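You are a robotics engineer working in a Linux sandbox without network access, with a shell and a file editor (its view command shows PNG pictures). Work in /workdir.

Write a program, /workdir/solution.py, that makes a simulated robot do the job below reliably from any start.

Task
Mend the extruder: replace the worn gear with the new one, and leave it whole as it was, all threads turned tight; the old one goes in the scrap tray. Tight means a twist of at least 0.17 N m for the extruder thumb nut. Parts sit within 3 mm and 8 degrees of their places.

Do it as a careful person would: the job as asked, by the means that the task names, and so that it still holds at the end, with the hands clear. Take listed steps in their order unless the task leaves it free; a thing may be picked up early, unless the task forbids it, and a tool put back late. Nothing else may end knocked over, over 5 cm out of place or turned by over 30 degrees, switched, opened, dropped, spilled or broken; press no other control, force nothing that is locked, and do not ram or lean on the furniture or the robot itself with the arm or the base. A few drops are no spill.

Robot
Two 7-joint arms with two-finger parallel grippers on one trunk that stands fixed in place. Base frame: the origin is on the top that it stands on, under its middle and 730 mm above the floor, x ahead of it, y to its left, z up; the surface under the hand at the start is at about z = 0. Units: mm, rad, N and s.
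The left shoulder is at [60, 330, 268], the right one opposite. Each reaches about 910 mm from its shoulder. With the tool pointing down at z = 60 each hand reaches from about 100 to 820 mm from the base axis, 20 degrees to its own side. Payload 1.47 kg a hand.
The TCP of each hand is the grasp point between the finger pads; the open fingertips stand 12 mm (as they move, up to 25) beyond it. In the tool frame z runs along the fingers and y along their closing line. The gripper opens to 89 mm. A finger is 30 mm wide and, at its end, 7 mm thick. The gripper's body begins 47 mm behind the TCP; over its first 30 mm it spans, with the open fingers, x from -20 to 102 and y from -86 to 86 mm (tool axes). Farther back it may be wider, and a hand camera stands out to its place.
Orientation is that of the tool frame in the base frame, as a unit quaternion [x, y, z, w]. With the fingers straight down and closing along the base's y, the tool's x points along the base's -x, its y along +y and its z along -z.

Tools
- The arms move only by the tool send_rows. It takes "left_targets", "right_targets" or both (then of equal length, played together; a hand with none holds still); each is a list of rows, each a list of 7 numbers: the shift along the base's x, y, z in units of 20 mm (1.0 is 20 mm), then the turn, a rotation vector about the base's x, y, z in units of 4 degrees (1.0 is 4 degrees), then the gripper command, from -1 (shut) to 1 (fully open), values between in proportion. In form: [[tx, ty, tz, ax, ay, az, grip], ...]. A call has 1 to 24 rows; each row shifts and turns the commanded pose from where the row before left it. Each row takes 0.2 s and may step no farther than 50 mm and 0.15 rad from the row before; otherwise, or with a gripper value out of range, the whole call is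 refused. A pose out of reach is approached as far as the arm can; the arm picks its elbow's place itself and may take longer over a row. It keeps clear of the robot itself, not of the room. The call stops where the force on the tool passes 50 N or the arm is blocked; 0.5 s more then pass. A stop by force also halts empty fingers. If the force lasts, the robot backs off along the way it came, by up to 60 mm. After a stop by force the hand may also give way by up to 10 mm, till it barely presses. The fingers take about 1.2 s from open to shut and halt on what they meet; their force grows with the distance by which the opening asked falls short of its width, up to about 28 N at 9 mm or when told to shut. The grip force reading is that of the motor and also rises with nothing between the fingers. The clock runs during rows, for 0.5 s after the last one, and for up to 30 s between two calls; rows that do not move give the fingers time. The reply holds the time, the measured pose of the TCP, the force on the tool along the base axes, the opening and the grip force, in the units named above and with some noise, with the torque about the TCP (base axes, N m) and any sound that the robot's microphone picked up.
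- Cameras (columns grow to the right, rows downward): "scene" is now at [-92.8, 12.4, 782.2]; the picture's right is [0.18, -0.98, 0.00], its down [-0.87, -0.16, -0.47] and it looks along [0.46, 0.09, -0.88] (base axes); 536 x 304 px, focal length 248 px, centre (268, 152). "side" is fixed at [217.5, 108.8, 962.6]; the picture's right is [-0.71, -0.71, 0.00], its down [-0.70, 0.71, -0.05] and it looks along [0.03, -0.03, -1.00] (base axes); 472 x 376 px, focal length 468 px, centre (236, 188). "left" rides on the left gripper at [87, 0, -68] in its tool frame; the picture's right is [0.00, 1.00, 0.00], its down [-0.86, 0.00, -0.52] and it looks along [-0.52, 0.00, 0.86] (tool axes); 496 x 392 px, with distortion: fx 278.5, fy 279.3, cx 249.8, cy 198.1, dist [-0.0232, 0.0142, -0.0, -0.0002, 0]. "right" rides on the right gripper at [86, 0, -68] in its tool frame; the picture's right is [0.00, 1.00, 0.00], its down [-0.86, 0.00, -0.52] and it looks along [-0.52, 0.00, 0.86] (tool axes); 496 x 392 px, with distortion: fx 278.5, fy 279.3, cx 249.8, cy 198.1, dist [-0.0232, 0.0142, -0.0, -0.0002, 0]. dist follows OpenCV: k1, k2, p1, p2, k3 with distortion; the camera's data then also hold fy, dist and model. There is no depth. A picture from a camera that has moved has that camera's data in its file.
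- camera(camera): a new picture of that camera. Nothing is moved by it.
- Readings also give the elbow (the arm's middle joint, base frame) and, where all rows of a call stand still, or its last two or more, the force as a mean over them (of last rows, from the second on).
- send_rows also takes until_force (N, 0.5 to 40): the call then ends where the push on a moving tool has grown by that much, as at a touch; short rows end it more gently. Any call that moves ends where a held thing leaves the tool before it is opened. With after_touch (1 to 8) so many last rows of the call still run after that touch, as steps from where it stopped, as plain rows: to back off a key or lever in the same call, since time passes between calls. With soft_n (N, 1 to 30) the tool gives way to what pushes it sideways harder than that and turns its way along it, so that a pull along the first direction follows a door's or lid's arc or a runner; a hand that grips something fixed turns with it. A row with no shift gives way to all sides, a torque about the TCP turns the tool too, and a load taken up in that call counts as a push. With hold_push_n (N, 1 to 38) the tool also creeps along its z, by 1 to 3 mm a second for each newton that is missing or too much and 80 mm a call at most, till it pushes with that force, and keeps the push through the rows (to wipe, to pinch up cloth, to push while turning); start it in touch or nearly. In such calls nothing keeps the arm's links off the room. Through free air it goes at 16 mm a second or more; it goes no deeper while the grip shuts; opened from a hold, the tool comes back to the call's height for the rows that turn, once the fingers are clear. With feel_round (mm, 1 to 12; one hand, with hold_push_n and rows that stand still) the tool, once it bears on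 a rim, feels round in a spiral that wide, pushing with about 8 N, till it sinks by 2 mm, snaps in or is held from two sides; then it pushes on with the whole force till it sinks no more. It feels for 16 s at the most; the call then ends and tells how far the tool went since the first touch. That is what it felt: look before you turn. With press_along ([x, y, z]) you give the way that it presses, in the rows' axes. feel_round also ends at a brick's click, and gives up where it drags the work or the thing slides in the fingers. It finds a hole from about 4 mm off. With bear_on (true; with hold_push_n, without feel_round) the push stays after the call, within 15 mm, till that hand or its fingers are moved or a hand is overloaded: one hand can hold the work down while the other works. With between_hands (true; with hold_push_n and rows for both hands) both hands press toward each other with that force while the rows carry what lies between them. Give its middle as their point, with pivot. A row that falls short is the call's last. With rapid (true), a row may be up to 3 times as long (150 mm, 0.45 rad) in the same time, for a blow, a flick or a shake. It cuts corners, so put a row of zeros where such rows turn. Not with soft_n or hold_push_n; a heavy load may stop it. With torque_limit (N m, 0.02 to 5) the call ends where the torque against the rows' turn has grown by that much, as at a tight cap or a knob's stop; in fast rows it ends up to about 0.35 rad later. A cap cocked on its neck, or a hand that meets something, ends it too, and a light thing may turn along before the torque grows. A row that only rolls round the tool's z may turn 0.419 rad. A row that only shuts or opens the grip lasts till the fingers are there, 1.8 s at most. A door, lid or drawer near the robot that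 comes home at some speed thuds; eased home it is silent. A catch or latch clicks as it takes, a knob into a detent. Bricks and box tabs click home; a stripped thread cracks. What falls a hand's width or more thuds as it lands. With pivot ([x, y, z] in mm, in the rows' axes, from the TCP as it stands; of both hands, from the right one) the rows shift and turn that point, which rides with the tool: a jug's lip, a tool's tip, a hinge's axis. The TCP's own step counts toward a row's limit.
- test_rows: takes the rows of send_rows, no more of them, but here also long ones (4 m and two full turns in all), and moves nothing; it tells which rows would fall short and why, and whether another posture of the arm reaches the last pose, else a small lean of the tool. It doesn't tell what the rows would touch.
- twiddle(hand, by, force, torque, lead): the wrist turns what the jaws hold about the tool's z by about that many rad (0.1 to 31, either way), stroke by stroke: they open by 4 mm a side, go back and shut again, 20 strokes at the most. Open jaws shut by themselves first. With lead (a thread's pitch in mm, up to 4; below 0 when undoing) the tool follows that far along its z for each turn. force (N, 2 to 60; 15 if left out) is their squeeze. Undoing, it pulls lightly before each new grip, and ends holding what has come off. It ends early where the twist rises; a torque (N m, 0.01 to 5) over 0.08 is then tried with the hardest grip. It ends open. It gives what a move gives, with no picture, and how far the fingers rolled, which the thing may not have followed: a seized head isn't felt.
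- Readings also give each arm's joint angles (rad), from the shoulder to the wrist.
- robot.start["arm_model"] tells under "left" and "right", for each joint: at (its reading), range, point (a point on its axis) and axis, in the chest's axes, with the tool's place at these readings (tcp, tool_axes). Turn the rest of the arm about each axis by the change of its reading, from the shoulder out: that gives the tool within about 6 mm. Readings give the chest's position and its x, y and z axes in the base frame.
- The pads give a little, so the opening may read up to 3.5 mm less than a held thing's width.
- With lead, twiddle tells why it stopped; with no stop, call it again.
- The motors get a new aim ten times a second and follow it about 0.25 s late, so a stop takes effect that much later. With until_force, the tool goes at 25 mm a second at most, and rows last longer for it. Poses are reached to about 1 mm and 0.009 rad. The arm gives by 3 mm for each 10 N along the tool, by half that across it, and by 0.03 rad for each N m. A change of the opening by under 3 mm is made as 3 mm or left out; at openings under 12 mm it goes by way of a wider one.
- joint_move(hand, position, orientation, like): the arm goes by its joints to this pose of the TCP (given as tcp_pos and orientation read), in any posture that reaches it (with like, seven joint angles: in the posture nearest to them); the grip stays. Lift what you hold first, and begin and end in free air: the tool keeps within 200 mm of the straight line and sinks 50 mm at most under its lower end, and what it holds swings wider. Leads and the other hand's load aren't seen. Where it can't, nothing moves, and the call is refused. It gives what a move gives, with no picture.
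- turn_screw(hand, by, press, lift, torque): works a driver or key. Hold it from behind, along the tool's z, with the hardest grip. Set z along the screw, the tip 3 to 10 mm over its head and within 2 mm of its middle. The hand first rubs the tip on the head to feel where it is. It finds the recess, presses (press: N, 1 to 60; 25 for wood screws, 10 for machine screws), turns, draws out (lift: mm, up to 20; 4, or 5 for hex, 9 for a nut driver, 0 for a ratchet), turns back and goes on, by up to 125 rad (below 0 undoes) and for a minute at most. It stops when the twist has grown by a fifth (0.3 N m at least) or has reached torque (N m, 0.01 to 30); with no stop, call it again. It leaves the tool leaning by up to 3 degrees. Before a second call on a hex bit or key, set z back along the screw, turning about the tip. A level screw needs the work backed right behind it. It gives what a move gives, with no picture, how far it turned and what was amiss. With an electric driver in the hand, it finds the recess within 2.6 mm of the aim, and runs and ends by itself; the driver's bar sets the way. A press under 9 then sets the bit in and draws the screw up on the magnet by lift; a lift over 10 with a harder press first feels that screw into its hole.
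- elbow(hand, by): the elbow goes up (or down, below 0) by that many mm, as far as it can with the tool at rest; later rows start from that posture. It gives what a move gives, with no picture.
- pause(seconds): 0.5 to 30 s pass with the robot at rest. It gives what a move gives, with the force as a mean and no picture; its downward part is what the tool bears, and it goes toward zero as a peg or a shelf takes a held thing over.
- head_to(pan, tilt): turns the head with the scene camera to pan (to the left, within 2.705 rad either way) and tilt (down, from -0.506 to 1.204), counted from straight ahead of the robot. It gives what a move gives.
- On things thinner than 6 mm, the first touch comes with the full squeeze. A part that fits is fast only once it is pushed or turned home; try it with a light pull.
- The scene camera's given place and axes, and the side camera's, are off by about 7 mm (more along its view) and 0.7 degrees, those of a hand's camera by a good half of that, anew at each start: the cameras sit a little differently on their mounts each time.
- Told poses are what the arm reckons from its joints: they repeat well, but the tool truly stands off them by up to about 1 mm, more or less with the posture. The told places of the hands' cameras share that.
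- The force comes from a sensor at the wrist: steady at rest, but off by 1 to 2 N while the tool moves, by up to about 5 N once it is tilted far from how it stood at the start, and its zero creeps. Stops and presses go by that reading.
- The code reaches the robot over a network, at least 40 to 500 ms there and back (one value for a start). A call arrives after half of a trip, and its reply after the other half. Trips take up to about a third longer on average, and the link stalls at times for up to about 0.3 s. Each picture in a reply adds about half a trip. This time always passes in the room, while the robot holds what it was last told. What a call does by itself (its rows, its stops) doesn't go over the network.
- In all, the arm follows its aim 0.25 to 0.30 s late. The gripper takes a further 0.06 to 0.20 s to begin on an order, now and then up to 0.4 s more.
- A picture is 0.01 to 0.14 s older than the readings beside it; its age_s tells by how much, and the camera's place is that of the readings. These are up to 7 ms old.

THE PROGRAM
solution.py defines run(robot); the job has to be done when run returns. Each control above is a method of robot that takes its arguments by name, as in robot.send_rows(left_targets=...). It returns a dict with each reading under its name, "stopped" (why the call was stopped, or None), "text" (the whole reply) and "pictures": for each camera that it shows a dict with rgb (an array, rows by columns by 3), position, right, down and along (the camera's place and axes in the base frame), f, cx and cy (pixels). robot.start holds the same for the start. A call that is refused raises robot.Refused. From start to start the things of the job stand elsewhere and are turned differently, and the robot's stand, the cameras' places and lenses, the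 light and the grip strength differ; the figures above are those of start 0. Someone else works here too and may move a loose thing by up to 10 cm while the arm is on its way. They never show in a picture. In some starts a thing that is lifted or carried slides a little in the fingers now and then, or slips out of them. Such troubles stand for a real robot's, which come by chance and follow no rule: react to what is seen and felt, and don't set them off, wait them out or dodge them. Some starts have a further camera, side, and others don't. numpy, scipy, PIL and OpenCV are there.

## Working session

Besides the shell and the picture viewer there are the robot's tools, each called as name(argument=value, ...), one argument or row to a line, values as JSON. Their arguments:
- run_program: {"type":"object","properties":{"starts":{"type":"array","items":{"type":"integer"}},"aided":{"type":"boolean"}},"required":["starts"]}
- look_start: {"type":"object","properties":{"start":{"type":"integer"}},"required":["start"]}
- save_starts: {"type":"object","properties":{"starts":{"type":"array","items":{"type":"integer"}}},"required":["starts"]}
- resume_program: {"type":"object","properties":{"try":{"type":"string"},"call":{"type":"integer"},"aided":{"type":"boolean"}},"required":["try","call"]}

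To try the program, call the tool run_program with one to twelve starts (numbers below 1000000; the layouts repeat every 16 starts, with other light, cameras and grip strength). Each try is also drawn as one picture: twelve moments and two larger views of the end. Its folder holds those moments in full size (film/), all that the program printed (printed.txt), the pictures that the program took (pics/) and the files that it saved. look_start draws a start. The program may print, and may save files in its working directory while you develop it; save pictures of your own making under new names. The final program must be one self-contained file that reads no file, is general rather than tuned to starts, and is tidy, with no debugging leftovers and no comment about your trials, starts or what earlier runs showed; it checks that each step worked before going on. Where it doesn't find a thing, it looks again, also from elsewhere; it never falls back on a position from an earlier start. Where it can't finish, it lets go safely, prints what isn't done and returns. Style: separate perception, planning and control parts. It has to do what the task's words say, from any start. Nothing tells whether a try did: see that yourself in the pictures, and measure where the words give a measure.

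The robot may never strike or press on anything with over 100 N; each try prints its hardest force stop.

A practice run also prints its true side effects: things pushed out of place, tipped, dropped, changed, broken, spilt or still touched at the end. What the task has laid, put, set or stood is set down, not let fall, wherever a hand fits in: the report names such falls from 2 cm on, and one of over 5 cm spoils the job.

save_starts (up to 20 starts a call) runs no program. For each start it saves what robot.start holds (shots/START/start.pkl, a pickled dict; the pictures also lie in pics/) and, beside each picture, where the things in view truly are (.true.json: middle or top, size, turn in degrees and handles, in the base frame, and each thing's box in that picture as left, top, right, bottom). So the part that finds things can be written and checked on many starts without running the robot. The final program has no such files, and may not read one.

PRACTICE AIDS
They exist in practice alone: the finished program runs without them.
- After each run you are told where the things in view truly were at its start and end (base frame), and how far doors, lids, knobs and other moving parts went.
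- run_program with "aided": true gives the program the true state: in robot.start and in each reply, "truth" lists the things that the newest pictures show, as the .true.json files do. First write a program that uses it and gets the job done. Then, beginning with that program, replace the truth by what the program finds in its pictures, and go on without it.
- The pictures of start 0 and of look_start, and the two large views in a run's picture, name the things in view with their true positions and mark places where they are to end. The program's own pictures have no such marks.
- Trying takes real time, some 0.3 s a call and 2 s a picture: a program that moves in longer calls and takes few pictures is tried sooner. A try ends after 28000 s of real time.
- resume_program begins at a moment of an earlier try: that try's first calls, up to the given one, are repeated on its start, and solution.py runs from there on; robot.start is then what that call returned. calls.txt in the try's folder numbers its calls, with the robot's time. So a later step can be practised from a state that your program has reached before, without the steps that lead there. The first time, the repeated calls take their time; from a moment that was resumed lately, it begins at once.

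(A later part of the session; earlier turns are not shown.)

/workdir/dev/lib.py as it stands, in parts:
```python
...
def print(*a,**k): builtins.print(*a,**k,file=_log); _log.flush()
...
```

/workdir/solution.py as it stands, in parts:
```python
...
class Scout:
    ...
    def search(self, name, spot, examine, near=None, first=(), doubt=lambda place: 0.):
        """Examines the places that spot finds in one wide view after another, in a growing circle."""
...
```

run_program(
  starts=[192,193,194,195,197,198,199,200,203,204,206,207],
  aided=false,
)

```text
start 192: the program ran to its end; ended at 796 s after 487 calls; force stops 0; side effects: none; picture: runs/036_start192/film.png
truly, at the start (base frame, mm): extruder motor middle [279.0, 127.0, 50.0], turned -90.0 degrees; new gear middle [335.0, -52.0, 19.0], turned 71.0 degrees; extruder cover middle [279.0, 127.0, 84.0], turned -90.0 degrees; extruder thumb nut middle [279.0, 163.0, 94.0], turned -90.0 degrees; extruder thumb nut middle [279.0, 91.0, 94.0], turned -90.0 degrees; shaft spinner middle [279.0, 127.0, 98.0], turned -90.0 degrees; scrap top [402.0, -144.0, 13.0], turned -68.0 degrees; extruder leaflet middle [579.0, 127.0, 133.0], turned -90.0 degrees; scrap tray middle [402.0, -144.0, 20.0], turned -68.0 degrees; spares kit board middle [318.0, -123.0, 9.0], turned -90.0 degrees; fixings kit board middle [298.0, 378.0, 10.0], turned -90.0 degrees
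truly, at the end (base frame, mm): extruder motor middle [278.0, 127.0, 50.0], turned -90.0 degrees; new gear middle [279.0, 127.0, 68.0], turned 112.0 degrees; extruder cover middle [279.0, 127.0, 84.0], turned -91.0 degrees; extruder thumb nut middle [279.0, 163.0, 94.0], turned 98.0 degrees; extruder thumb nut middle [278.0, 91.0, 94.0], turned -21.0 degrees; shaft spinner middle [278.0, 127.0, 98.0], turned -90.0 degrees; worn gear middle [400.0, -145.0, 23.0], turned -149.0 degrees; scrap top [402.0, -144.0, 13.0], turned -68.0 degrees; scrap tray middle [402.0, -144.0, 20.0], turned -68.0 degrees; spares kit board middle [318.0, -123.0, 9.0], turned -90.0 degrees; orange cloth middle [299.0, 609.0, 13.0], its own corners [[205.0, 715.0, 1.0], [213.0, 515.0, 1.0], [399.0, 520.0, 1.0], [372.0, 700.0, 8.0]], 40% lying open; teal t-shirt middle [317.0, -378.0, 42.0], its own corners (two of the hem, then the upper outer ends) [[222.0, -388.0, 2.0], [338.0, -365.0, 1.0], [222.0, -452.0, 10.0], [240.0, -314.0, 3.0]], the middle of its top edge [401.0, -430.0, 10.0], 11% lying open; extruder leaflet middle [579.0, 127.0, 133.0], turned -90.0 degrees; fixings kit board middle [298.0, 378.0, 10.0], turned -90.0 degrees
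Done: find the extruder, the tray and the new gear.
Done: have the new gear standing ready.
Done: take off the spinner.
Done: take off the thumb nut 1.
Done: take off the thumb nut 2.
Done: take off the cover.
Done: put the worn gear in the scrap tray.
Done: fit the new gear.
Done: fit the cover.
The thumb nut 1 is tight at 0.25 N m.
Done: fit the thumb nut 1.
The thumb nut 2 is tight at 0.26 N m.
Done: fit the thumb nut 2.
Done: fit the spinner.
Done: see that the worn gear is still in the tray.
The extruder is mended.

start 193: the program ran to its end; ended at 695 s after 516 calls; force stops 0; side effects: none; picture: runs/036_start193/film.png
truly, at the start (base frame, mm): extruder motor middle [279.0, 127.0, 50.0], turned -90.0 degrees; new gear middle [401.0, -57.0, 19.0], turned 178.0 degrees; extruder cover middle [279.0, 127.0, 84.0], turned -90.0 degrees; extruder thumb nut middle [279.0, 163.0, 94.0], turned -90.0 degrees; extruder thumb nut middle [279.0, 91.0, 94.0], turned -90.0 degrees; shaft spinner middle [279.0, 127.0, 98.0], turned -90.0 degrees; scrap top [310.0, -119.0, 13.0], turned -26.0 degrees; scrap tray middle [310.0, -119.0, 20.0], turned -26.0 degrees; spares kit board middle [318.0, -123.0, 9.0], turned -90.0 degrees; extruder leaflet middle [579.0, 127.0, 133.0], turned -90.0 degrees; fixings kit board middle [298.0, 378.0, 10.0], turned -90.0 degrees; red parts tray middle [827.0, 502.0, 143.0], turned -135.0 degrees; orange cloth middle [299.0, 609.0, 13.0], its own corners [[205.0, 715.0, 1.0], [213.0, 515.0, 1.0], [399.0, 520.0, 1.0], [372.0, 700.0, 8.0]], 40% lying open; hex key middle [820.0, 622.0, 133.0], turned -135.0 degrees; teal t-shirt middle [317.0, -378.0, 42.0], its own corners (two of the hem, then the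 upper outer ends) [[222.0, -388.0, 2.0], [338.0, -365.0, 1.0], [222.0, -452.0, 10.0], [240.0, -314.0, 3.0]], the middle of its top edge [401.0, -430.0, 10.0], 11% lying open
truly, at the end (base frame, mm): extruder motor middle [279.0, 125.0, 50.0], turned -91.0 degrees; new gear middle [279.0, 125.0, 68.0], turned -158.0 degrees; extruder cover middle [278.0, 126.0, 84.0], turned -91.0 degrees; extruder thumb nut middle [279.0, 161.0, 94.0], turned 97.0 degrees; extruder thumb nut middle [279.0, 89.0, 94.0], turned 8.0 degrees; shaft spinner middle [279.0, 125.0, 98.0], turned -90.0 degrees; worn gear middle [308.0, -122.0, 23.0], turned -130.0 degrees; scrap top [310.0, -119.0, 13.0], turned -26.0 degrees; scrap tray middle [310.0, -119.0, 20.0], turned -26.0 degrees; spares kit board middle [318.0, -123.0, 9.0], turned -90.0 degrees; orange cloth middle [299.0, 609.0, 13.0], its own corners [[205.0, 715.0, 1.0], [213.0, 515.0, 1.0], [399.0, 520.0, 1.0], [372.0, 700.0, 8.0]], 40% lying open; teal t-shirt middle [317.0, -378.0, 42.0], its own corners (two of the hem, then the upper outer ends) [[222.0, -388.0, 2.0], [338.0, -365.0, 1.0], [222.0, -452.0, 10.0], [240.0, -314.0, 3.0]], the middle of its top edge [401.0, -430.0, 10.0], 11% lying open; fixings kit board middle [298.0, 378.0, 10.0], turned -90.0 degrees; extruder leaflet middle [579.0, 127.0, 133.0], turned -90.0 degrees
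Done: find the extruder, the tray and the new gear.
Done: have the new gear standing ready.
Done: take off the spinner.
Done: take off the thumb nut 1.
Done: take off the thumb nut 2.
Done: take off the cover.
Done: put the worn gear in the scrap tray.
Done: fit the new gear.
Setback: the cover slid in the fingers.
Done: fit the cover.
The thumb nut 1 is tight at 0.30 N m.
Done: fit the thumb nut 1.
The thumb nut 2 is tight at 0.25 N m.
Done: fit the thumb nut 2.
Done: fit the spinner.
Done: see that the worn gear is still in the tray.
The extruder is mended.

start 194: the program ran to its end; ended at 699 s after 534 calls; force stops 0; side effects: none; picture: runs/036_start194/film.png
truly, at the start (base frame, mm): extruder motor middle [279.0, 127.0, 50.0], turned -90.0 degrees; new gear middle [342.0, 3.0, 8.0], turned -2.0 degrees; extruder cover middle [279.0, 127.0, 84.0], turned -90.0 degrees; extruder thumb nut middle [279.0, 163.0, 94.0], turned -90.0 degrees; extruder thumb nut middle [279.0, 91.0, 94.0], turned -90.0 degrees; shaft spinner middle [279.0, 127.0, 98.0], turned -90.0 degrees; scrap top [307.0, -117.0, 13.0], turned -165.0 degrees; extruder leaflet middle [579.0, 127.0, 133.0], turned -90.0 degrees; fixings kit board middle [298.0, 378.0, 10.0], turned -90.0 degrees; scrap tray middle [307.0, -117.0, 20.0], turned -165.0 degrees; spares kit board middle [318.0, -123.0, 9.0], turned -90.0 degrees; orange cloth middle [299.0, 609.0, 13.0], its own corners [[205.0, 715.0, 1.0], [213.0, 515.0, 1.0], [399.0, 520.0, 1.0], [372.0, 700.0, 8.0]], 40% lying open
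truly, at the end (base frame, mm): extruder motor middle [279.0, 127.0, 50.0], turned -90.0 degrees; new gear middle [279.0, 127.0, 68.0], turned -22.0 degrees; extruder cover middle [279.0, 127.0, 84.0], turned -90.0 degrees; extruder thumb nut middle [279.0, 163.0, 94.0], turned -6.0 degrees; extruder thumb nut middle [279.0, 91.0, 94.0], turned 9.0 degrees; shaft spinner middle [279.0, 127.0, 98.0], turned -88.0 degrees; worn gear middle [308.0, -121.0, 23.0], turned -91.0 degrees; scrap top [307.0, -117.0, 13.0], turned -165.0 degrees; scrap tray middle [307.0, -117.0, 20.0], turned -165.0 degrees; spares kit board middle [318.0, -123.0, 9.0], turned -90.0 degrees; orange cloth middle [299.0, 609.0, 13.0], its own corners [[205.0, 715.0, 1.0], [213.0, 515.0, 1.0], [399.0, 520.0, 1.0], [372.0, 700.0, 8.0]], 40% lying open; teal t-shirt middle [317.0, -378.0, 42.0], its own corners (two of the hem, then the upper outer ends) [[222.0, -388.0, 2.0], [338.0, -365.0, 1.0], [222.0, -452.0, 10.0], [240.0, -314.0, 3.0]], the middle of its top edge [401.0, -430.0, 10.0], 11% lying open; fixings kit board middle [298.0, 378.0, 10.0], turned -90.0 degrees; extruder leaflet middle [579.0, 127.0, 133.0], turned -90.0 degrees
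Done: find the extruder, the tray and the new gear.
Done: have the new gear standing ready.
Done: take off the spinner.
Done: take off the thumb nut 1.
Done: take off the thumb nut 2.
Done: take off the cover.
Done: put the worn gear in the scrap tray.
Done: fit the new gear.
Done: fit the cover.
The thumb nut 1 is tight at 0.24 N m.
Done: fit the thumb nut 1.
The thumb nut 2 is tight at 0.25 N m.
Done: fit the thumb nut 2.
Done: fit the spinner.
Done: see that the worn gear is still in the tray.
The extruder is mended.

start 195: the program ran to its end; ended at 787 s after 539 calls; force stops 0; side effects: none; picture: runs/036_start195/film.png
truly, at the start (base frame, mm): extruder motor middle [279.0, 142.0, 50.0], turned -85.0 degrees; new gear middle [393.0, -148.0, 19.0], turned -163.0 degrees; extruder cover middle [279.0, 142.0, 84.0], turned -85.0 degrees; extruder thumb nut middle [276.0, 178.0, 94.0], turned -85.0 degrees; extruder thumb nut middle [282.0, 106.0, 94.0], turned -85.0 degrees; shaft spinner middle [279.0, 142.0, 98.0], turned -85.0 degrees; scrap top [302.0, -105.0, 13.0], turned 7.0 degrees; extruder leaflet middle [578.0, 170.0, 133.0], turned -85.0 degrees; fixings kit board middle [300.0, 377.0, 10.0], turned -59.0 degrees; spares kit board middle [326.0, -119.0, 9.0], turned -94.0 degrees; scrap tray middle [302.0, -105.0, 20.0], turned 7.0 degrees; orange cloth middle [299.0, 609.0, 13.0], its own corners [[205.0, 715.0, 1.0], [213.0, 515.0, 1.0], [399.0, 520.0, 1.0], [372.0, 700.0, 8.0]], 40% lying open
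truly, at the end (base frame, mm): extruder motor middle [279.0, 142.0, 50.0], turned -85.0 degrees; new gear middle [280.0, 142.0, 68.0], turned -83.0 degrees; extruder cover middle [279.0, 142.0, 84.0], turned -85.0 degrees; extruder thumb nut middle [276.0, 177.0, 94.0], turned 27.0 degrees; extruder thumb nut middle [283.0, 106.0, 94.0], turned 0.0 degrees; shaft spinner middle [279.0, 142.0, 98.0], turned -84.0 degrees; worn gear middle [303.0, -110.0, 23.0], turned -85.0 degrees; scrap top [302.0, -105.0, 13.0], turned 7.0 degrees; scrap tray middle [302.0, -105.0, 20.0], turned 7.0 degrees; spares kit board middle [326.0, -119.0, 9.0], turned -94.0 degrees; orange cloth middle [299.0, 609.0, 13.0], its own corners [[205.0, 715.0, 1.0], [213.0, 515.0, 1.0], [399.0, 520.0, 1.0], [372.0, 700.0, 8.0]], 40% lying open; teal t-shirt middle [317.0, -378.0, 42.0], its own corners (two of the hem, then the upper outer ends) [[222.0, -388.0, 2.0], [338.0, -365.0, 1.0], [222.0, -452.0, 10.0], [240.0, -314.0, 3.0]], the middle of its top edge [401.0, -430.0, 10.0], 11% lying open; fixings kit board middle [300.0, 377.0, 10.0], turned -59.0 degrees; extruder leaflet middle [578.0, 170.0, 133.0], turned -85.0 degrees
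Done: find the extruder, the tray and the new gear.
Done: have the new gear standing ready.
Done: take off the spinner.
Done: take off the thumb nut 1.
Done: take off the thumb nut 2.
Done: take off the cover.
Done: put the worn gear in the scrap tray.
Done: fit the new gear.
Setback: the cover was not where it had been.
Done: fit the cover.
The thumb nut 1 is tight at 0.28 N m.
Done: fit the thumb nut 1.
The thumb nut 2 is tight at 0.24 N m.
Done: fit the thumb nut 2.
Done: fit the spinner.
Done: see that the worn gear is still in the tray.
The extruder is mended.

start 197: the program ran to its end; ended at 863 s after 637 calls; force stops 0; side effects: none; picture: runs/036_start197/film.png
truly, at the start (base frame, mm): extruder motor middle [279.0, 127.0, 50.0], turned -90.0 degrees; new gear middle [228.0, 11.0, 8.0], turned -166.0 degrees; extruder cover middle [279.0, 127.0, 84.0], turned -90.0 degrees; extruder thumb nut middle [279.0, 163.0, 94.0], turned -90.0 degrees; extruder thumb nut middle [279.0, 91.0, 94.0], turned -90.0 degrees; shaft spinner middle [279.0, 127.0, 98.0], turned -90.0 degrees; scrap top [396.0, -113.0, 13.0], turned -39.0 degrees; scrap tray middle [396.0, -113.0, 20.0], turned -39.0 degrees; spares kit board middle [318.0, -123.0, 9.0], turned -90.0 degrees; extruder leaflet middle [579.0, 127.0, 133.0], turned -90.0 degrees; fixings kit board middle [288.0, 362.0, 10.0], turned -62.0 degrees; red parts tray middle [827.0, 502.0, 143.0], turned -135.0 degrees; orange cloth middle [299.0, 609.0, 13.0], its own corners [[205.0, 715.0, 1.0], [213.0, 515.0, 1.0], [399.0, 520.0, 1.0], [372.0, 700.0, 8.0]], 40% lying open; teal t-shirt middle [317.0, -378.0, 42.0], its own corners (two of the hem, then the upper outer ends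) [[222.0, -388.0, 2.0], [338.0, -365.0, 1.0], [222.0, -452.0, 10.0], [240.0, -314.0, 3.0]], the middle of its top edge [401.0, -430.0, 10.0], 11% lying open
truly, at the end (base frame, mm): extruder motor middle [279.0, 127.0, 50.0], turned -90.0 degrees; new gear middle [280.0, 128.0, 68.0], turned 118.0 degrees; extruder cover middle [279.0, 128.0, 84.0], turned -90.0 degrees; extruder thumb nut middle [279.0, 163.0, 94.0], turned 40.0 degrees; extruder thumb nut middle [280.0, 91.0, 94.0], turned -170.0 degrees; shaft spinner middle [279.0, 127.0, 98.0], turned -89.0 degrees; worn gear middle [392.0, -118.0, 23.0], turned -121.0 degrees; scrap top [396.0, -113.0, 13.0], turned -38.0 degrees; scrap tray middle [396.0, -113.0, 20.0], turned -38.0 degrees; spares kit board middle [318.0, -123.0, 9.0], turned -90.0 degrees; orange cloth middle [299.0, 609.0, 13.0], its own corners [[205.0, 715.0, 1.0], [213.0, 515.0, 1.0], [399.0, 520.0, 1.0], [372.0, 700.0, 8.0]], 40% lying open; extruder leaflet middle [579.0, 127.0, 133.0], turned -90.0 degrees; teal t-shirt middle [317.0, -378.0, 42.0], its own corners (two of the hem, then the upper outer ends) [[222.0, -388.0, 2.0], [338.0, -365.0, 1.0], [222.0, -452.0, 10.0], [240.0, -314.0, 3.0]], the middle of its top edge [401.0, -430.0, 10.0], 11% lying open; fixings kit board middle [288.0, 362.0, 10.0], turned -62.0 degrees
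Done: find the extruder, the tray and the new gear.
Done: have the new gear standing ready.
Done: take off the spinner.
Done: take off the thumb nut 1.
Done: take off the thumb nut 2.
Done: take off the cover.
Done: put the worn gear in the scrap tray.
Setback: the new gear was not where it had been.
Done: fit the new gear.
Setback: the right hand was stopped on its way (stopped in row 8 (right hand): the held thing left the tool; the commanded pose is now the measured one).
Done: fit the cover.
The thumb nut 1 is tight at 0.24 N m.
Done: fit the thumb nut 1.
The thumb nut 2 is tight at 0.27 N m.
Done: fit the thumb nut 2.
Done: fit the spinner.
Done: see that the worn gear is still in the tray.
The extruder is mended.

start 198: the program ran to its end; ended at 705 s after 495 calls; force stops 0; side effects: none; picture: runs/036_start198/film.png
truly, at the start (base frame, mm): extruder motor middle [151.0, 51.0, 50.0], turned -73.0 degrees; new gear middle [244.0, -21.0, 19.0], turned 26.0 degrees; extruder cover middle [151.0, 51.0, 84.0], turned -73.0 degrees; extruder thumb nut middle [140.0, 85.0, 94.0], turned -73.0 degrees; extruder thumb nut middle [161.0, 16.0, 94.0], turned -73.0 degrees; shaft spinner middle [151.0, 51.0, 98.0], turned -73.0 degrees; scrap top [313.0, -82.0, 13.0], turned -48.0 degrees; extruder leaflet middle [607.0, 123.0, 133.0], turned -108.0 degrees; fixings kit board middle [315.0, 355.0, 10.0], turned -91.0 degrees; scrap tray middle [313.0, -82.0, 20.0], turned -48.0 degrees; spares kit board middle [318.0, -123.0, 9.0], turned -90.0 degrees; teal t-shirt middle [317.0, -378.0, 42.0], its own corners (two of the hem, then the upper outer ends) [[222.0, -388.0, 2.0], [338.0, -365.0, 1.0], [222.0, -452.0, 10.0], [240.0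, -314.0, 3.0]], the middle of its top edge [401.0, -430.0, 10.0], 11% lying open
truly, at the end (base frame, mm): extruder motor middle [151.0, 51.0, 50.0], turned -73.0 degrees; new gear middle [151.0, 51.0, 68.0], turned 26.0 degrees; extruder cover middle [151.0, 51.0, 84.0], turned -74.0 degrees; extruder thumb nut middle [140.0, 85.0, 94.0], turned -19.0 degrees; extruder thumb nut middle [162.0, 16.0, 94.0], turned 57.0 degrees; shaft spinner middle [151.0, 51.0, 98.0], turned -73.0 degrees; worn gear middle [311.0, -84.0, 23.0], turned -120.0 degrees; scrap top [313.0, -82.0, 13.0], turned -48.0 degrees; scrap tray middle [313.0, -82.0, 20.0], turned -48.0 degrees; spares kit board middle [318.0, -123.0, 9.0], turned -90.0 degrees; orange cloth middle [299.0, 609.0, 13.0], its own corners [[205.0, 715.0, 1.0], [213.0, 515.0, 1.0], [399.0, 520.0, 1.0], [372.0, 700.0, 8.0]], 40% lying open; teal t-shirt middle [317.0, -378.0, 42.0], its own corners (two of the hem, then the upper outer ends) [[222.0, -388.0, 2.0], [338.0, -365.0, 1.0], [222.0, -452.0, 10.0], [240.0, -314.0, 3.0]], the middle of its top edge [401.0, -430.0, 10.0], 11% lying open; extruder leaflet middle [607.0, 123.0, 133.0], turned -108.0 degrees; fixings kit board middle [315.0, 355.0, 10.0], turned -91.0 degrees
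Done: find the extruder, the tray and the new gear.
Done: have the new gear standing ready.
Done: take off the spinner.
Done: take off the thumb nut 1.
Done: take off the thumb nut 2.
Done: take off the cover.
Done: put the worn gear in the scrap tray.
Done: fit the new gear.
Done: fit the cover.
The thumb nut 1 is tight at 0.26 N m.
Done: fit the thumb nut 1.
The thumb nut 2 is tight at 0.24 N m.
Done: fit the thumb nut 2.
Done: fit the spinner.
Done: see that the worn gear is still in the tray.
The extruder is mended.

start 199: the program ran to its end; ended at 788 s after 537 calls; force stops 0; side effects: none; picture: runs/036_start199/film.png
truly, at the start (base frame, mm): extruder motor middle [279.0, 127.0, 50.0], turned -90.0 degrees; new gear middle [253.0, 4.0, 8.0], turned -175.0 degrees; extruder cover middle [279.0, 127.0, 84.0], turned -90.0 degrees; extruder thumb nut middle [279.0, 163.0, 94.0], turned -90.0 degrees; extruder thumb nut middle [279.0, 91.0, 94.0], turned -90.0 degrees; shaft spinner middle [279.0, 127.0, 98.0], turned -90.0 degrees; scrap top [384.0, -104.0, 13.0], turned 116.0 degrees; scrap tray middle [384.0, -104.0, 20.0], turned 116.0 degrees; spares kit board middle [318.0, -123.0, 9.0], turned -90.0 degrees; extruder leaflet middle [579.0, 127.0, 133.0], turned -90.0 degrees; fixings kit board middle [298.0, 378.0, 10.0], turned -90.0 degrees; teal t-shirt middle [317.0, -378.0, 42.0], its own corners (two of the hem, then the upper outer ends) [[222.0, -388.0, 2.0], [338.0, -365.0, 1.0], [222.0, -452.0, 10.0], [240.0, -314.0, 3.0]], the middle of its top edge [401.0, -430.0, 10.0], 11% lying open
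truly, at the end (base frame, mm): extruder motor middle [278.0, 127.0, 50.0], turned -90.0 degrees; new gear middle [278.0, 127.0, 68.0], turned -143.0 degrees; extruder cover middle [278.0, 127.0, 84.0], turned -91.0 degrees; extruder thumb nut middle [278.0, 163.0, 94.0], turned -21.0 degrees; extruder thumb nut middle [278.0, 91.0, 94.0], turned -20.0 degrees; shaft spinner middle [278.0, 127.0, 98.0], turned -92.0 degrees; worn gear middle [373.0, -110.0, 23.0], turned -150.0 degrees; scrap top [384.0, -104.0, 13.0], turned 116.0 degrees; scrap tray middle [384.0, -104.0, 20.0], turned 116.0 degrees; spares kit board middle [318.0, -123.0, 9.0], turned -90.0 degrees; orange cloth middle [299.0, 609.0, 13.0], its own corners [[205.0, 715.0, 1.0], [213.0, 515.0, 1.0], [399.0, 520.0, 1.0], [372.0, 700.0, 8.0]], 40% lying open; extruder leaflet middle [579.0, 127.0, 133.0], turned -90.0 degrees; teal t-shirt middle [317.0, -378.0, 42.0], its own corners (two of the hem, then the upper outer ends) [[222.0, -388.0, 2.0], [338.0, -365.0, 1.0], [222.0, -452.0, 10.0], [240.0, -314.0, 3.0]], the middle of its top edge [401.0, -430.0, 10.0], 11% lying open; fixings kit board middle [298.0, 378.0, 10.0], turned -90.0 degrees
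Done: find the extruder, the tray and the new gear.
Done: have the new gear standing ready.
Done: take off the spinner.
Done: take off the thumb nut 1.
Done: take off the thumb nut 2.
Done: take off the cover.
Done: put the worn gear in the scrap tray.
Done: fit the new gear.
Done: fit the cover.
The thumb nut 1 is tight at 0.24 N m.
Done: fit the thumb nut 1.
The thumb nut 2 is tight at 0.30 N m.
Done: fit the thumb nut 2.
Done: fit the spinner.
Done: see that the worn gear is still in the tray.
The extruder is mended.

start 200: the program ran to its end; ended at 733 s after 510 calls; force stops 0; side effects: none; picture: runs/036_start200/film.png
truly, at the start (base frame, mm): extruder motor middle [279.0, 127.0, 50.0], turned -90.0 degrees; new gear middle [311.0, -34.0, 19.0], turned 35.0 degrees; extruder cover middle [279.0, 127.0, 84.0], turned -90.0 degrees; extruder thumb nut middle [279.0, 163.0, 94.0], turned -90.0 degrees; extruder thumb nut middle [279.0, 91.0, 94.0], turned -90.0 degrees; shaft spinner middle [279.0, 127.0, 98.0], turned -90.0 degrees; scrap top [323.0, -163.0, 13.0], turned -90.0 degrees; spares kit board middle [318.0, -123.0, 9.0], turned -90.0 degrees; scrap tray middle [323.0, -163.0, 20.0], turned -90.0 degrees; extruder leaflet middle [579.0, 127.0, 133.0], turned -90.0 degrees; fixings kit board middle [298.0, 378.0, 10.0], turned -90.0 degrees; red parts tray middle [827.0, 502.0, 143.0], turned -135.0 degrees; orange cloth middle [299.0, 609.0, 13.0], its own corners [[205.0, 715.0, 1.0], [213.0, 515.0, 1.0], [399.0, 520.0, 1.0], [372.0, 700.0, 8.0]], 40% lying open; teal t-shirt middle [317.0, -378.0, 42.0], its own corners (two of the hem, then the upper outer ends) [[222.0, -388.0, 2.0], [338.0, -365.0, 1.0],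 [222.0, -452.0, 10.0], [240.0, -314.0, 3.0]], the middle of its top edge [401.0, -430.0, 10.0], 11% lying open; hex key middle [820.0, 622.0, 133.0], turned -135.0 degrees
truly, at the end (base frame, mm): extruder motor middle [279.0, 126.0, 50.0], turned -90.0 degrees; new gear middle [279.0, 126.0, 68.0], turned 112.0 degrees; extruder cover middle [280.0, 126.0, 84.0], turned -90.0 degrees; extruder thumb nut middle [279.0, 162.0, 94.0], turned 37.0 degrees; extruder thumb nut middle [280.0, 90.0, 94.0], turned 100.0 degrees; shaft spinner middle [279.0, 126.0, 98.0], turned -87.0 degrees; worn gear middle [330.0, -163.0, 23.0], turned -180.0 degrees; scrap top [323.0, -163.0, 13.0], turned -90.0 degrees; scrap tray middle [323.0, -163.0, 20.0], turned -90.0 degrees; spares kit board middle [318.0, -123.0, 9.0], turned -90.0 degrees; teal t-shirt middle [317.0, -378.0, 42.0], its own corners (two of the hem, then the upper outer ends) [[222.0, -388.0, 2.0], [338.0, -365.0, 1.0], [222.0, -452.0, 10.0], [240.0, -314.0, 3.0]], the middle of its top edge [401.0, -430.0, 10.0], 11% lying open; orange cloth middle [299.0, 609.0, 13.0], its own corners [[205.0, 715.0, 1.0], [213.0, 515.0, 1.0], [399.0, 520.0, 1.0], [372.0, 700.0, 8.0]], 40% lying open; fixings kit board middle [298.0, 378.0, 10.0], turned -90.0 degrees; extruder leaflet middle [579.0, 127.0, 133.0], turned -90.0 degrees
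Done: find the extruder, the tray and the new gear.
Done: have the new gear standing ready.
Done: take off the spinner.
Done: take off the thumb nut 1.
Done: take off the thumb nut 2.
Done: take off the cover.
Done: put the worn gear in the scrap tray.
Done: fit the new gear.
Done: fit the cover.
The thumb nut 1 is tight at 0.24 N m.
Done: fit the thumb nut 1.
The thumb nut 2 is tight at 0.31 N m.
Done: fit the thumb nut 2.
Setback: the spinner was not where it had been.
Done: fit the spinner.
Done: see that the worn gear is still in the tray.
The extruder is mended.

start 203: the program ran to its end; ended at 809 s after 590 calls; force stops 0; side effects: none; picture: runs/036_start203/film.png
truly, at the start (base frame, mm): extruder motor middle [172.0, 90.0, 50.0], turned -38.0 degrees; new gear middle [431.0, -110.0, 10.0], turned -52.0 degrees; extruder cover middle [172.0, 90.0, 84.0], turned -38.0 degrees; extruder thumb nut middle [143.0, 112.0, 94.0], turned -38.0 degrees; extruder thumb nut middle [200.0, 68.0, 94.0], turned -38.0 degrees; shaft spinner middle [172.0, 90.0, 98.0], turned -38.0 degrees; scrap top [265.0, -74.0, 13.0], turned 159.0 degrees; fixings kit board middle [312.0, 333.0, 10.0], turned -98.0 degrees; extruder leaflet middle [607.0, 110.0, 133.0], turned -93.0 degrees; spares kit board middle [318.0, -123.0, 9.0], turned -90.0 degrees; scrap tray middle [265.0, -74.0, 20.0], turned 159.0 degrees; orange cloth middle [299.0, 609.0, 13.0], its own corners [[205.0, 715.0, 1.0], [213.0, 515.0, 1.0], [399.0, 520.0, 1.0], [372.0, 700.0, 8.0]], 40% lying open; red parts tray middle [827.0, 502.0, 143.0], turned -135.0 degrees
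truly, at the end (base frame, mm): extruder motor middle [171.0, 89.0, 50.0], turned -38.0 degrees; new gear middle [170.0, 89.0, 68.0], turned -16.0 degrees; extruder cover middle [171.0, 89.0, 84.0], turned -37.0 degrees; extruder thumb nut middle [142.0, 111.0, 94.0], turned 105.0 degrees; extruder thumb nut middle [199.0, 67.0, 94.0], turned 47.0 degrees; shaft spinner middle [171.0, 89.0, 98.0], turned -37.0 degrees; worn gear middle [283.0, -82.0, 23.0], turned -30.0 degrees; scrap top [265.0, -74.0, 13.0], turned 159.0 degrees; scrap tray middle [265.0, -74.0, 20.0], turned 159.0 degrees; spares kit board middle [318.0, -123.0, 9.0], turned -90.0 degrees; orange cloth middle [299.0, 609.0, 13.0], its own corners [[205.0, 715.0, 1.0], [213.0, 515.0, 1.0], [399.0, 520.0, 1.0], [372.0, 700.0, 8.0]], 40% lying open; teal t-shirt middle [317.0, -378.0, 42.0], its own corners (two of the hem, then the upper outer ends) [[222.0, -388.0, 2.0], [338.0, -365.0, 1.0], [222.0, -452.0, 10.0], [240.0, -314.0, 3.0]], the middle of its top edge [401.0, -430.0, 10.0], 11% lying open; extruder leaflet middle [607.0, 110.0, 133.0], turned -93.0 degrees; fixings kit board middle [312.0, 333.0, 10.0], turned -98.0 degrees
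Done: find the extruder, the tray and the new gear.
Done: have the new gear standing ready.
Done: take off the spinner.
Done: take off the thumb nut 1.
Done: take off the thumb nut 2.
Done: take off the cover.
Done: put the worn gear in the scrap tray.
Setback: the new gear was not where it had been.
Done: fit the new gear.
Done: fit the cover.
The thumb nut 1 is tight at 0.24 N m.
Done: fit the thumb nut 1.
The thumb nut 2 is tight at 0.25 N m.
Done: fit the thumb nut 2.
Done: fit the spinner.
Done: see that the worn gear is still in the tray.
The extruder is mended.

start 204: the program ran to its end; ended at 702 s after 523 calls; force stops 0; side effects: none; picture: runs/036_start204/film.png
truly, at the start (base frame, mm): extruder motor middle [279.0, 127.0, 50.0], turned -90.0 degrees; new gear middle [203.0, 1.0, 10.0], turned 116.0 degrees; extruder cover middle [279.0, 127.0, 84.0], turned -90.0 degrees; extruder thumb nut middle [279.0, 163.0, 94.0], turned -90.0 degrees; extruder thumb nut middle [279.0, 91.0, 94.0], turned -90.0 degrees; shaft spinner middle [279.0, 127.0, 98.0], turned -90.0 degrees; scrap top [421.0, -125.0, 11.0], turned 101.0 degrees; scrap tray middle [422.0, -125.0, 17.0], turned 101.0 degrees; spares kit board middle [318.0, -123.0, 9.0], turned -90.0 degrees; extruder leaflet middle [579.0, 127.0, 133.0], turned -90.0 degrees; fixings kit board middle [298.0, 378.0, 10.0], turned -90.0 degrees; teal t-shirt middle [317.0, -378.0, 42.0], its own corners (two of the hem, then the upper outer ends) [[222.0, -388.0, 2.0], [338.0, -365.0, 1.0], [222.0, -452.0, 10.0], [240.0, -314.0, 3.0]], the middle of its top edge [401.0, -430.0, 10.0], 11% lying open
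truly, at the end (base frame, mm): extruder motor middle [278.0, 127.0, 50.0], turned -90.0 degrees; new gear middle [279.0, 126.0, 68.0], turned 57.0 degrees; extruder cover middle [278.0, 127.0, 84.0], turned -89.0 degrees; extruder thumb nut middle [278.0, 163.0, 94.0], turned 84.0 degrees; extruder thumb nut middle [279.0, 91.0, 94.0], turned 8.0 degrees; shaft spinner middle [278.0, 127.0, 98.0], turned -90.0 degrees; worn gear middle [440.0, -153.0, 18.0], turned -102.0 degrees; scrap top [430.0, -128.0, 9.0], turned 93.0 degrees; scrap tray middle [431.0, -128.0, 16.0], turned 93.0 degrees; spares kit board middle [318.0, -123.0, 9.0], turned -90.0 degrees; orange cloth middle [299.0, 609.0, 13.0], its own corners [[205.0, 715.0, 1.0], [213.0, 515.0, 1.0], [399.0, 520.0, 1.0], [372.0, 700.0, 8.0]], 40% lying open; extruder leaflet middle [579.0, 127.0, 133.0], turned -90.0 degrees; teal t-shirt middle [317.0, -378.0, 42.0], its own corners (two of the hem, then the upper outer ends) [[222.0, -388.0, 2.0], [338.0, -365.0, 1.0], [222.0, -452.0, 10.0], [240.0, -314.0, 3.0]], the middle of its top edge [401.0, -430.0, 10.0], 11% lying open; fixings kit board middle [298.0, 378.0, 10.0], turned -90.0 degrees
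Done: find the extruder, the tray and the new gear.
Done: have the new gear standing ready.
Done: take off the spinner.
Done: take off the thumb nut 1.
Done: take off the thumb nut 2.
Done: take off the cover.
Done: put the worn gear in the scrap tray.
Done: fit the new gear.
Done: fit the cover.
The thumb nut 1 is tight at 0.24 N m.
Done: fit the thumb nut 1.
The thumb nut 2 is tight at 0.28 N m.
Done: fit the thumb nut 2.
Done: fit the spinner.
Done: see that the worn gear is still in the tray.
The extruder is mended.

start 206: the program ran to its end; ended at 1018 s after 719 calls; force stops 0; side effects: none; picture: runs/036_start206/film.png
truly, at the start (base frame, mm): extruder motor middle [188.0, 143.0, 50.0], turned -139.0 degrees; new gear middle [200.0, -38.0, 10.0], turned -44.0 degrees; extruder cover middle [188.0, 143.0, 84.0], turned -139.0 degrees; extruder thumb nut middle [215.0, 167.0, 94.0], turned -139.0 degrees; extruder thumb nut middle [161.0, 120.0, 94.0], turned -139.0 degrees; shaft spinner middle [188.0, 143.0, 98.0], turned -139.0 degrees; scrap top [342.0, -109.0, 13.0], turned 57.0 degrees; extruder leaflet middle [598.0, 145.0, 133.0], turned -74.0 degrees; scrap tray middle [342.0, -109.0, 20.0], turned 57.0 degrees; orange cloth middle [299.0, 609.0, 13.0], its own corners [[205.0, 715.0, 1.0], [213.0, 515.0, 1.0], [399.0, 520.0, 1.0], [372.0, 700.0, 8.0]], 40% lying open; spares kit board middle [318.0, -123.0, 9.0], turned -90.0 degrees; fixings kit board middle [298.0, 378.0, 10.0], turned -90.0 degrees
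truly, at the end (base frame, mm): extruder motor middle [188.0, 143.0, 50.0], turned -139.0 degrees; new gear middle [188.0, 143.0, 68.0], turned -2.0 degrees; extruder cover middle [188.0, 144.0, 84.0], turned -139.0 degrees; extruder thumb nut middle [215.0, 167.0, 94.0], turned -21.0 degrees; extruder thumb nut middle [161.0, 119.0, 94.0], turned -24.0 degrees; shaft spinner middle [188.0, 143.0, 98.0], turned -138.0 degrees; worn gear middle [339.0, -107.0, 23.0], turned 145.0 degrees; scrap top [342.0, -109.0, 13.0], turned 57.0 degrees; scrap tray middle [342.0, -109.0, 20.0], turned 57.0 degrees; spares kit board middle [318.0, -123.0, 9.0], turned -90.0 degrees; orange cloth middle [299.0, 609.0, 13.0], its own corners [[205.0, 715.0, 1.0], [213.0, 515.0, 1.0], [399.0, 520.0, 1.0], [372.0, 700.0, 8.0]], 40% lying open; teal t-shirt middle [317.0, -378.0, 42.0], its own corners (two of the hem, then the upper outer ends) [[222.0, -388.0, 2.0], [338.0, -365.0, 1.0], [222.0, -452.0, 10.0], [240.0, -314.0, 3.0]], the middle of its top edge [401.0, -430.0, 10.0], 11% lying open; fixings kit board middle [298.0, 378.0, 10.0], turned -90.0 degrees; extruder leaflet middle [598.0, 145.0, 133.0], turned -74.0 degrees
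Done: find the extruder, the tray and the new gear.
Done: have the new gear standing ready.
Done: take off the spinner.
Done: take off the thumb nut 1.
Done: take off the thumb nut 2.
Done: take off the cover.
Done: put the worn gear in the scrap tray.
Done: fit the new gear.
Setback: the cover slid in the fingers.
Done: fit the cover.
Setback: the right hand was stopped on its way (stopped in row 6 (right hand): the held thing left the tool; the commanded pose is now the measured one).
The thumb nut 1 is tight at 0.26 N m.
Done: fit the thumb nut 1.
The thumb nut 2 is tight at 0.25 N m.
Done: fit the thumb nut 2.
Done: fit the spinner.
Done: see that the worn gear is still in the tray.
The extruder is mended.

start 207: the program ran to its end; ended at 905 s after 523 calls; force stops 0; side effects: none; picture: runs/036_start207/film.png
truly, at the start (base frame, mm): extruder motor middle [157.0, 77.0, 50.0], turned -47.0 degrees; new gear middle [401.0, -71.0, 19.0], turned 75.0 degrees; extruder cover middle [157.0, 77.0, 84.0], turned -47.0 degrees; extruder thumb nut middle [133.0, 103.0, 94.0], turned -47.0 degrees; extruder thumb nut middle [182.0, 50.0, 94.0], turned -47.0 degrees; shaft spinner middle [157.0, 77.0, 98.0], turned -47.0 degrees; scrap top [337.0, -142.0, 13.0], turned 38.0 degrees; extruder leaflet middle [625.0, 88.0, 133.0], turned -90.0 degrees; scrap tray middle [337.0, -142.0, 20.0], turned 38.0 degrees; spares kit board middle [318.0, -123.0, 9.0], turned -90.0 degrees; fixings kit board middle [286.0, 262.0, 10.0], turned -92.0 degrees; teal t-shirt middle [317.0, -378.0, 42.0], its own corners (two of the hem, then the upper outer ends) [[222.0, -388.0, 2.0], [338.0, -365.0, 1.0], [222.0, -452.0, 10.0], [240.0, -314.0,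 3.0]], the middle of its top edge [401.0, -430.0, 10.0], 11% lying open
truly, at the end (base frame, mm): extruder motor middle [158.0, 73.0, 50.0], turned -47.0 degrees; new gear middle [158.0, 73.0, 68.0], turned 89.0 degrees; extruder cover middle [158.0, 74.0, 84.0], turned -47.0 degrees; extruder thumb nut middle [133.0, 99.0, 94.0], turned 67.0 degrees; extruder thumb nut middle [182.0, 47.0, 94.0], turned 82.0 degrees; shaft spinner middle [158.0, 73.0, 98.0], turned -47.0 degrees; worn gear middle [340.0, -144.0, 23.0], turned -60.0 degrees; scrap top [337.0, -142.0, 13.0], turned 38.0 degrees; scrap tray middle [337.0, -142.0, 20.0], turned 38.0 degrees; spares kit board middle [318.0, -123.0, 9.0], turned -90.0 degrees; orange cloth middle [299.0, 609.0, 13.0], its own corners [[205.0, 715.0, 1.0], [213.0, 515.0, 1.0], [399.0, 520.0, 1.0], [372.0, 700.0, 8.0]], 40% lying open; teal t-shirt middle [317.0, -378.0, 42.0], its own corners (two of the hem, then the upper outer ends) [[222.0, -388.0, 2.0], [338.0, -365.0, 1.0], [222.0, -452.0, 10.0], [240.0, -314.0, 3.0]], the middle of its top edge [401.0, -430.0, 10.0], 11% lying open; extruder leaflet middle [625.0, 88.0, 133.0], turned -90.0 degrees
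Done: find the extruder, the tray and the new gear.
Done: have the new gear standing ready.
Done: take off the spinner.
Done: take off the thumb nut 1.
Done: take off the thumb nut 2.
Done: take off the cover.
Done: put the worn gear in the scrap tray.
Done: fit the new gear.
Done: fit the cover.
The thumb nut 1 is tight at 0.27 N m.
Done: fit the thumb nut 1.
The thumb nut 2 is tight at 0.26 N m.
Done: fit the thumb nut 2.
Done: fit the spinner.
Done: see that the worn gear is still in the tray.
The extruder is mended.
```

```bash
cd /workdir; md5sum solution.py dev/solution_036.py runs/036_start207/solution.py; python3 - <<'P'
import cv2,glob,numpy as np,re
def pics(s): return sorted(glob.glob(f'runs/036_start{s}/pics/*_right.png'),key=lambda f:int(re.search(r'(\d+)_right',f).group(1)))
def tile(f,tag,k):
    im=cv2.resize(cv2.imread(f),None,fx=k,fy=k,interpolation=cv2.INTER_AREA); cv2.putText(im,f'{tag} {f.split("/")[-1][:-10]}',(4,16),0,0.5,(0,0,255),1); return im
def sheet(ims,cols,out):
    h=max(i.shape[0] for i in ims);w=max(i.shape[1] for i in ims)
    ims=[cv2.copyMakeBorder(i,0,h-i.shape[0],0,w-i.shape[1],0) for i in ims]
    while len(ims)%cols: ims.append(ims[0]*0)
    cv2.imwrite(out,np.vstack([np.hstack(ims[i:i+cols]) for i in range(0,len(ims),cols)]))
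S=[192,193,194,195,197,198,199,200,203,204,206,207]
sheet([tile(f,s,.62) for s in S for f in (pics(s)[-3],pics(s)[-1])],6,'m2.png')
print(len(pics(197)),len(pics(206)))
sheet([tile(f,197,.46) for f in pics(197)[-55:-20]],7,'m0.png')
sheet([tile(f,206,.46) for f in pics(206)[-50:-15]],7,'m1.png')
P
```

```text
6e902142e4444371c0aba660a4448386  solution.py
6e902142e4444371c0aba660a4448386  dev/solution_036.py
6e902142e4444371c0aba660a4448386  runs/036_start207/solution.py
92 87
```

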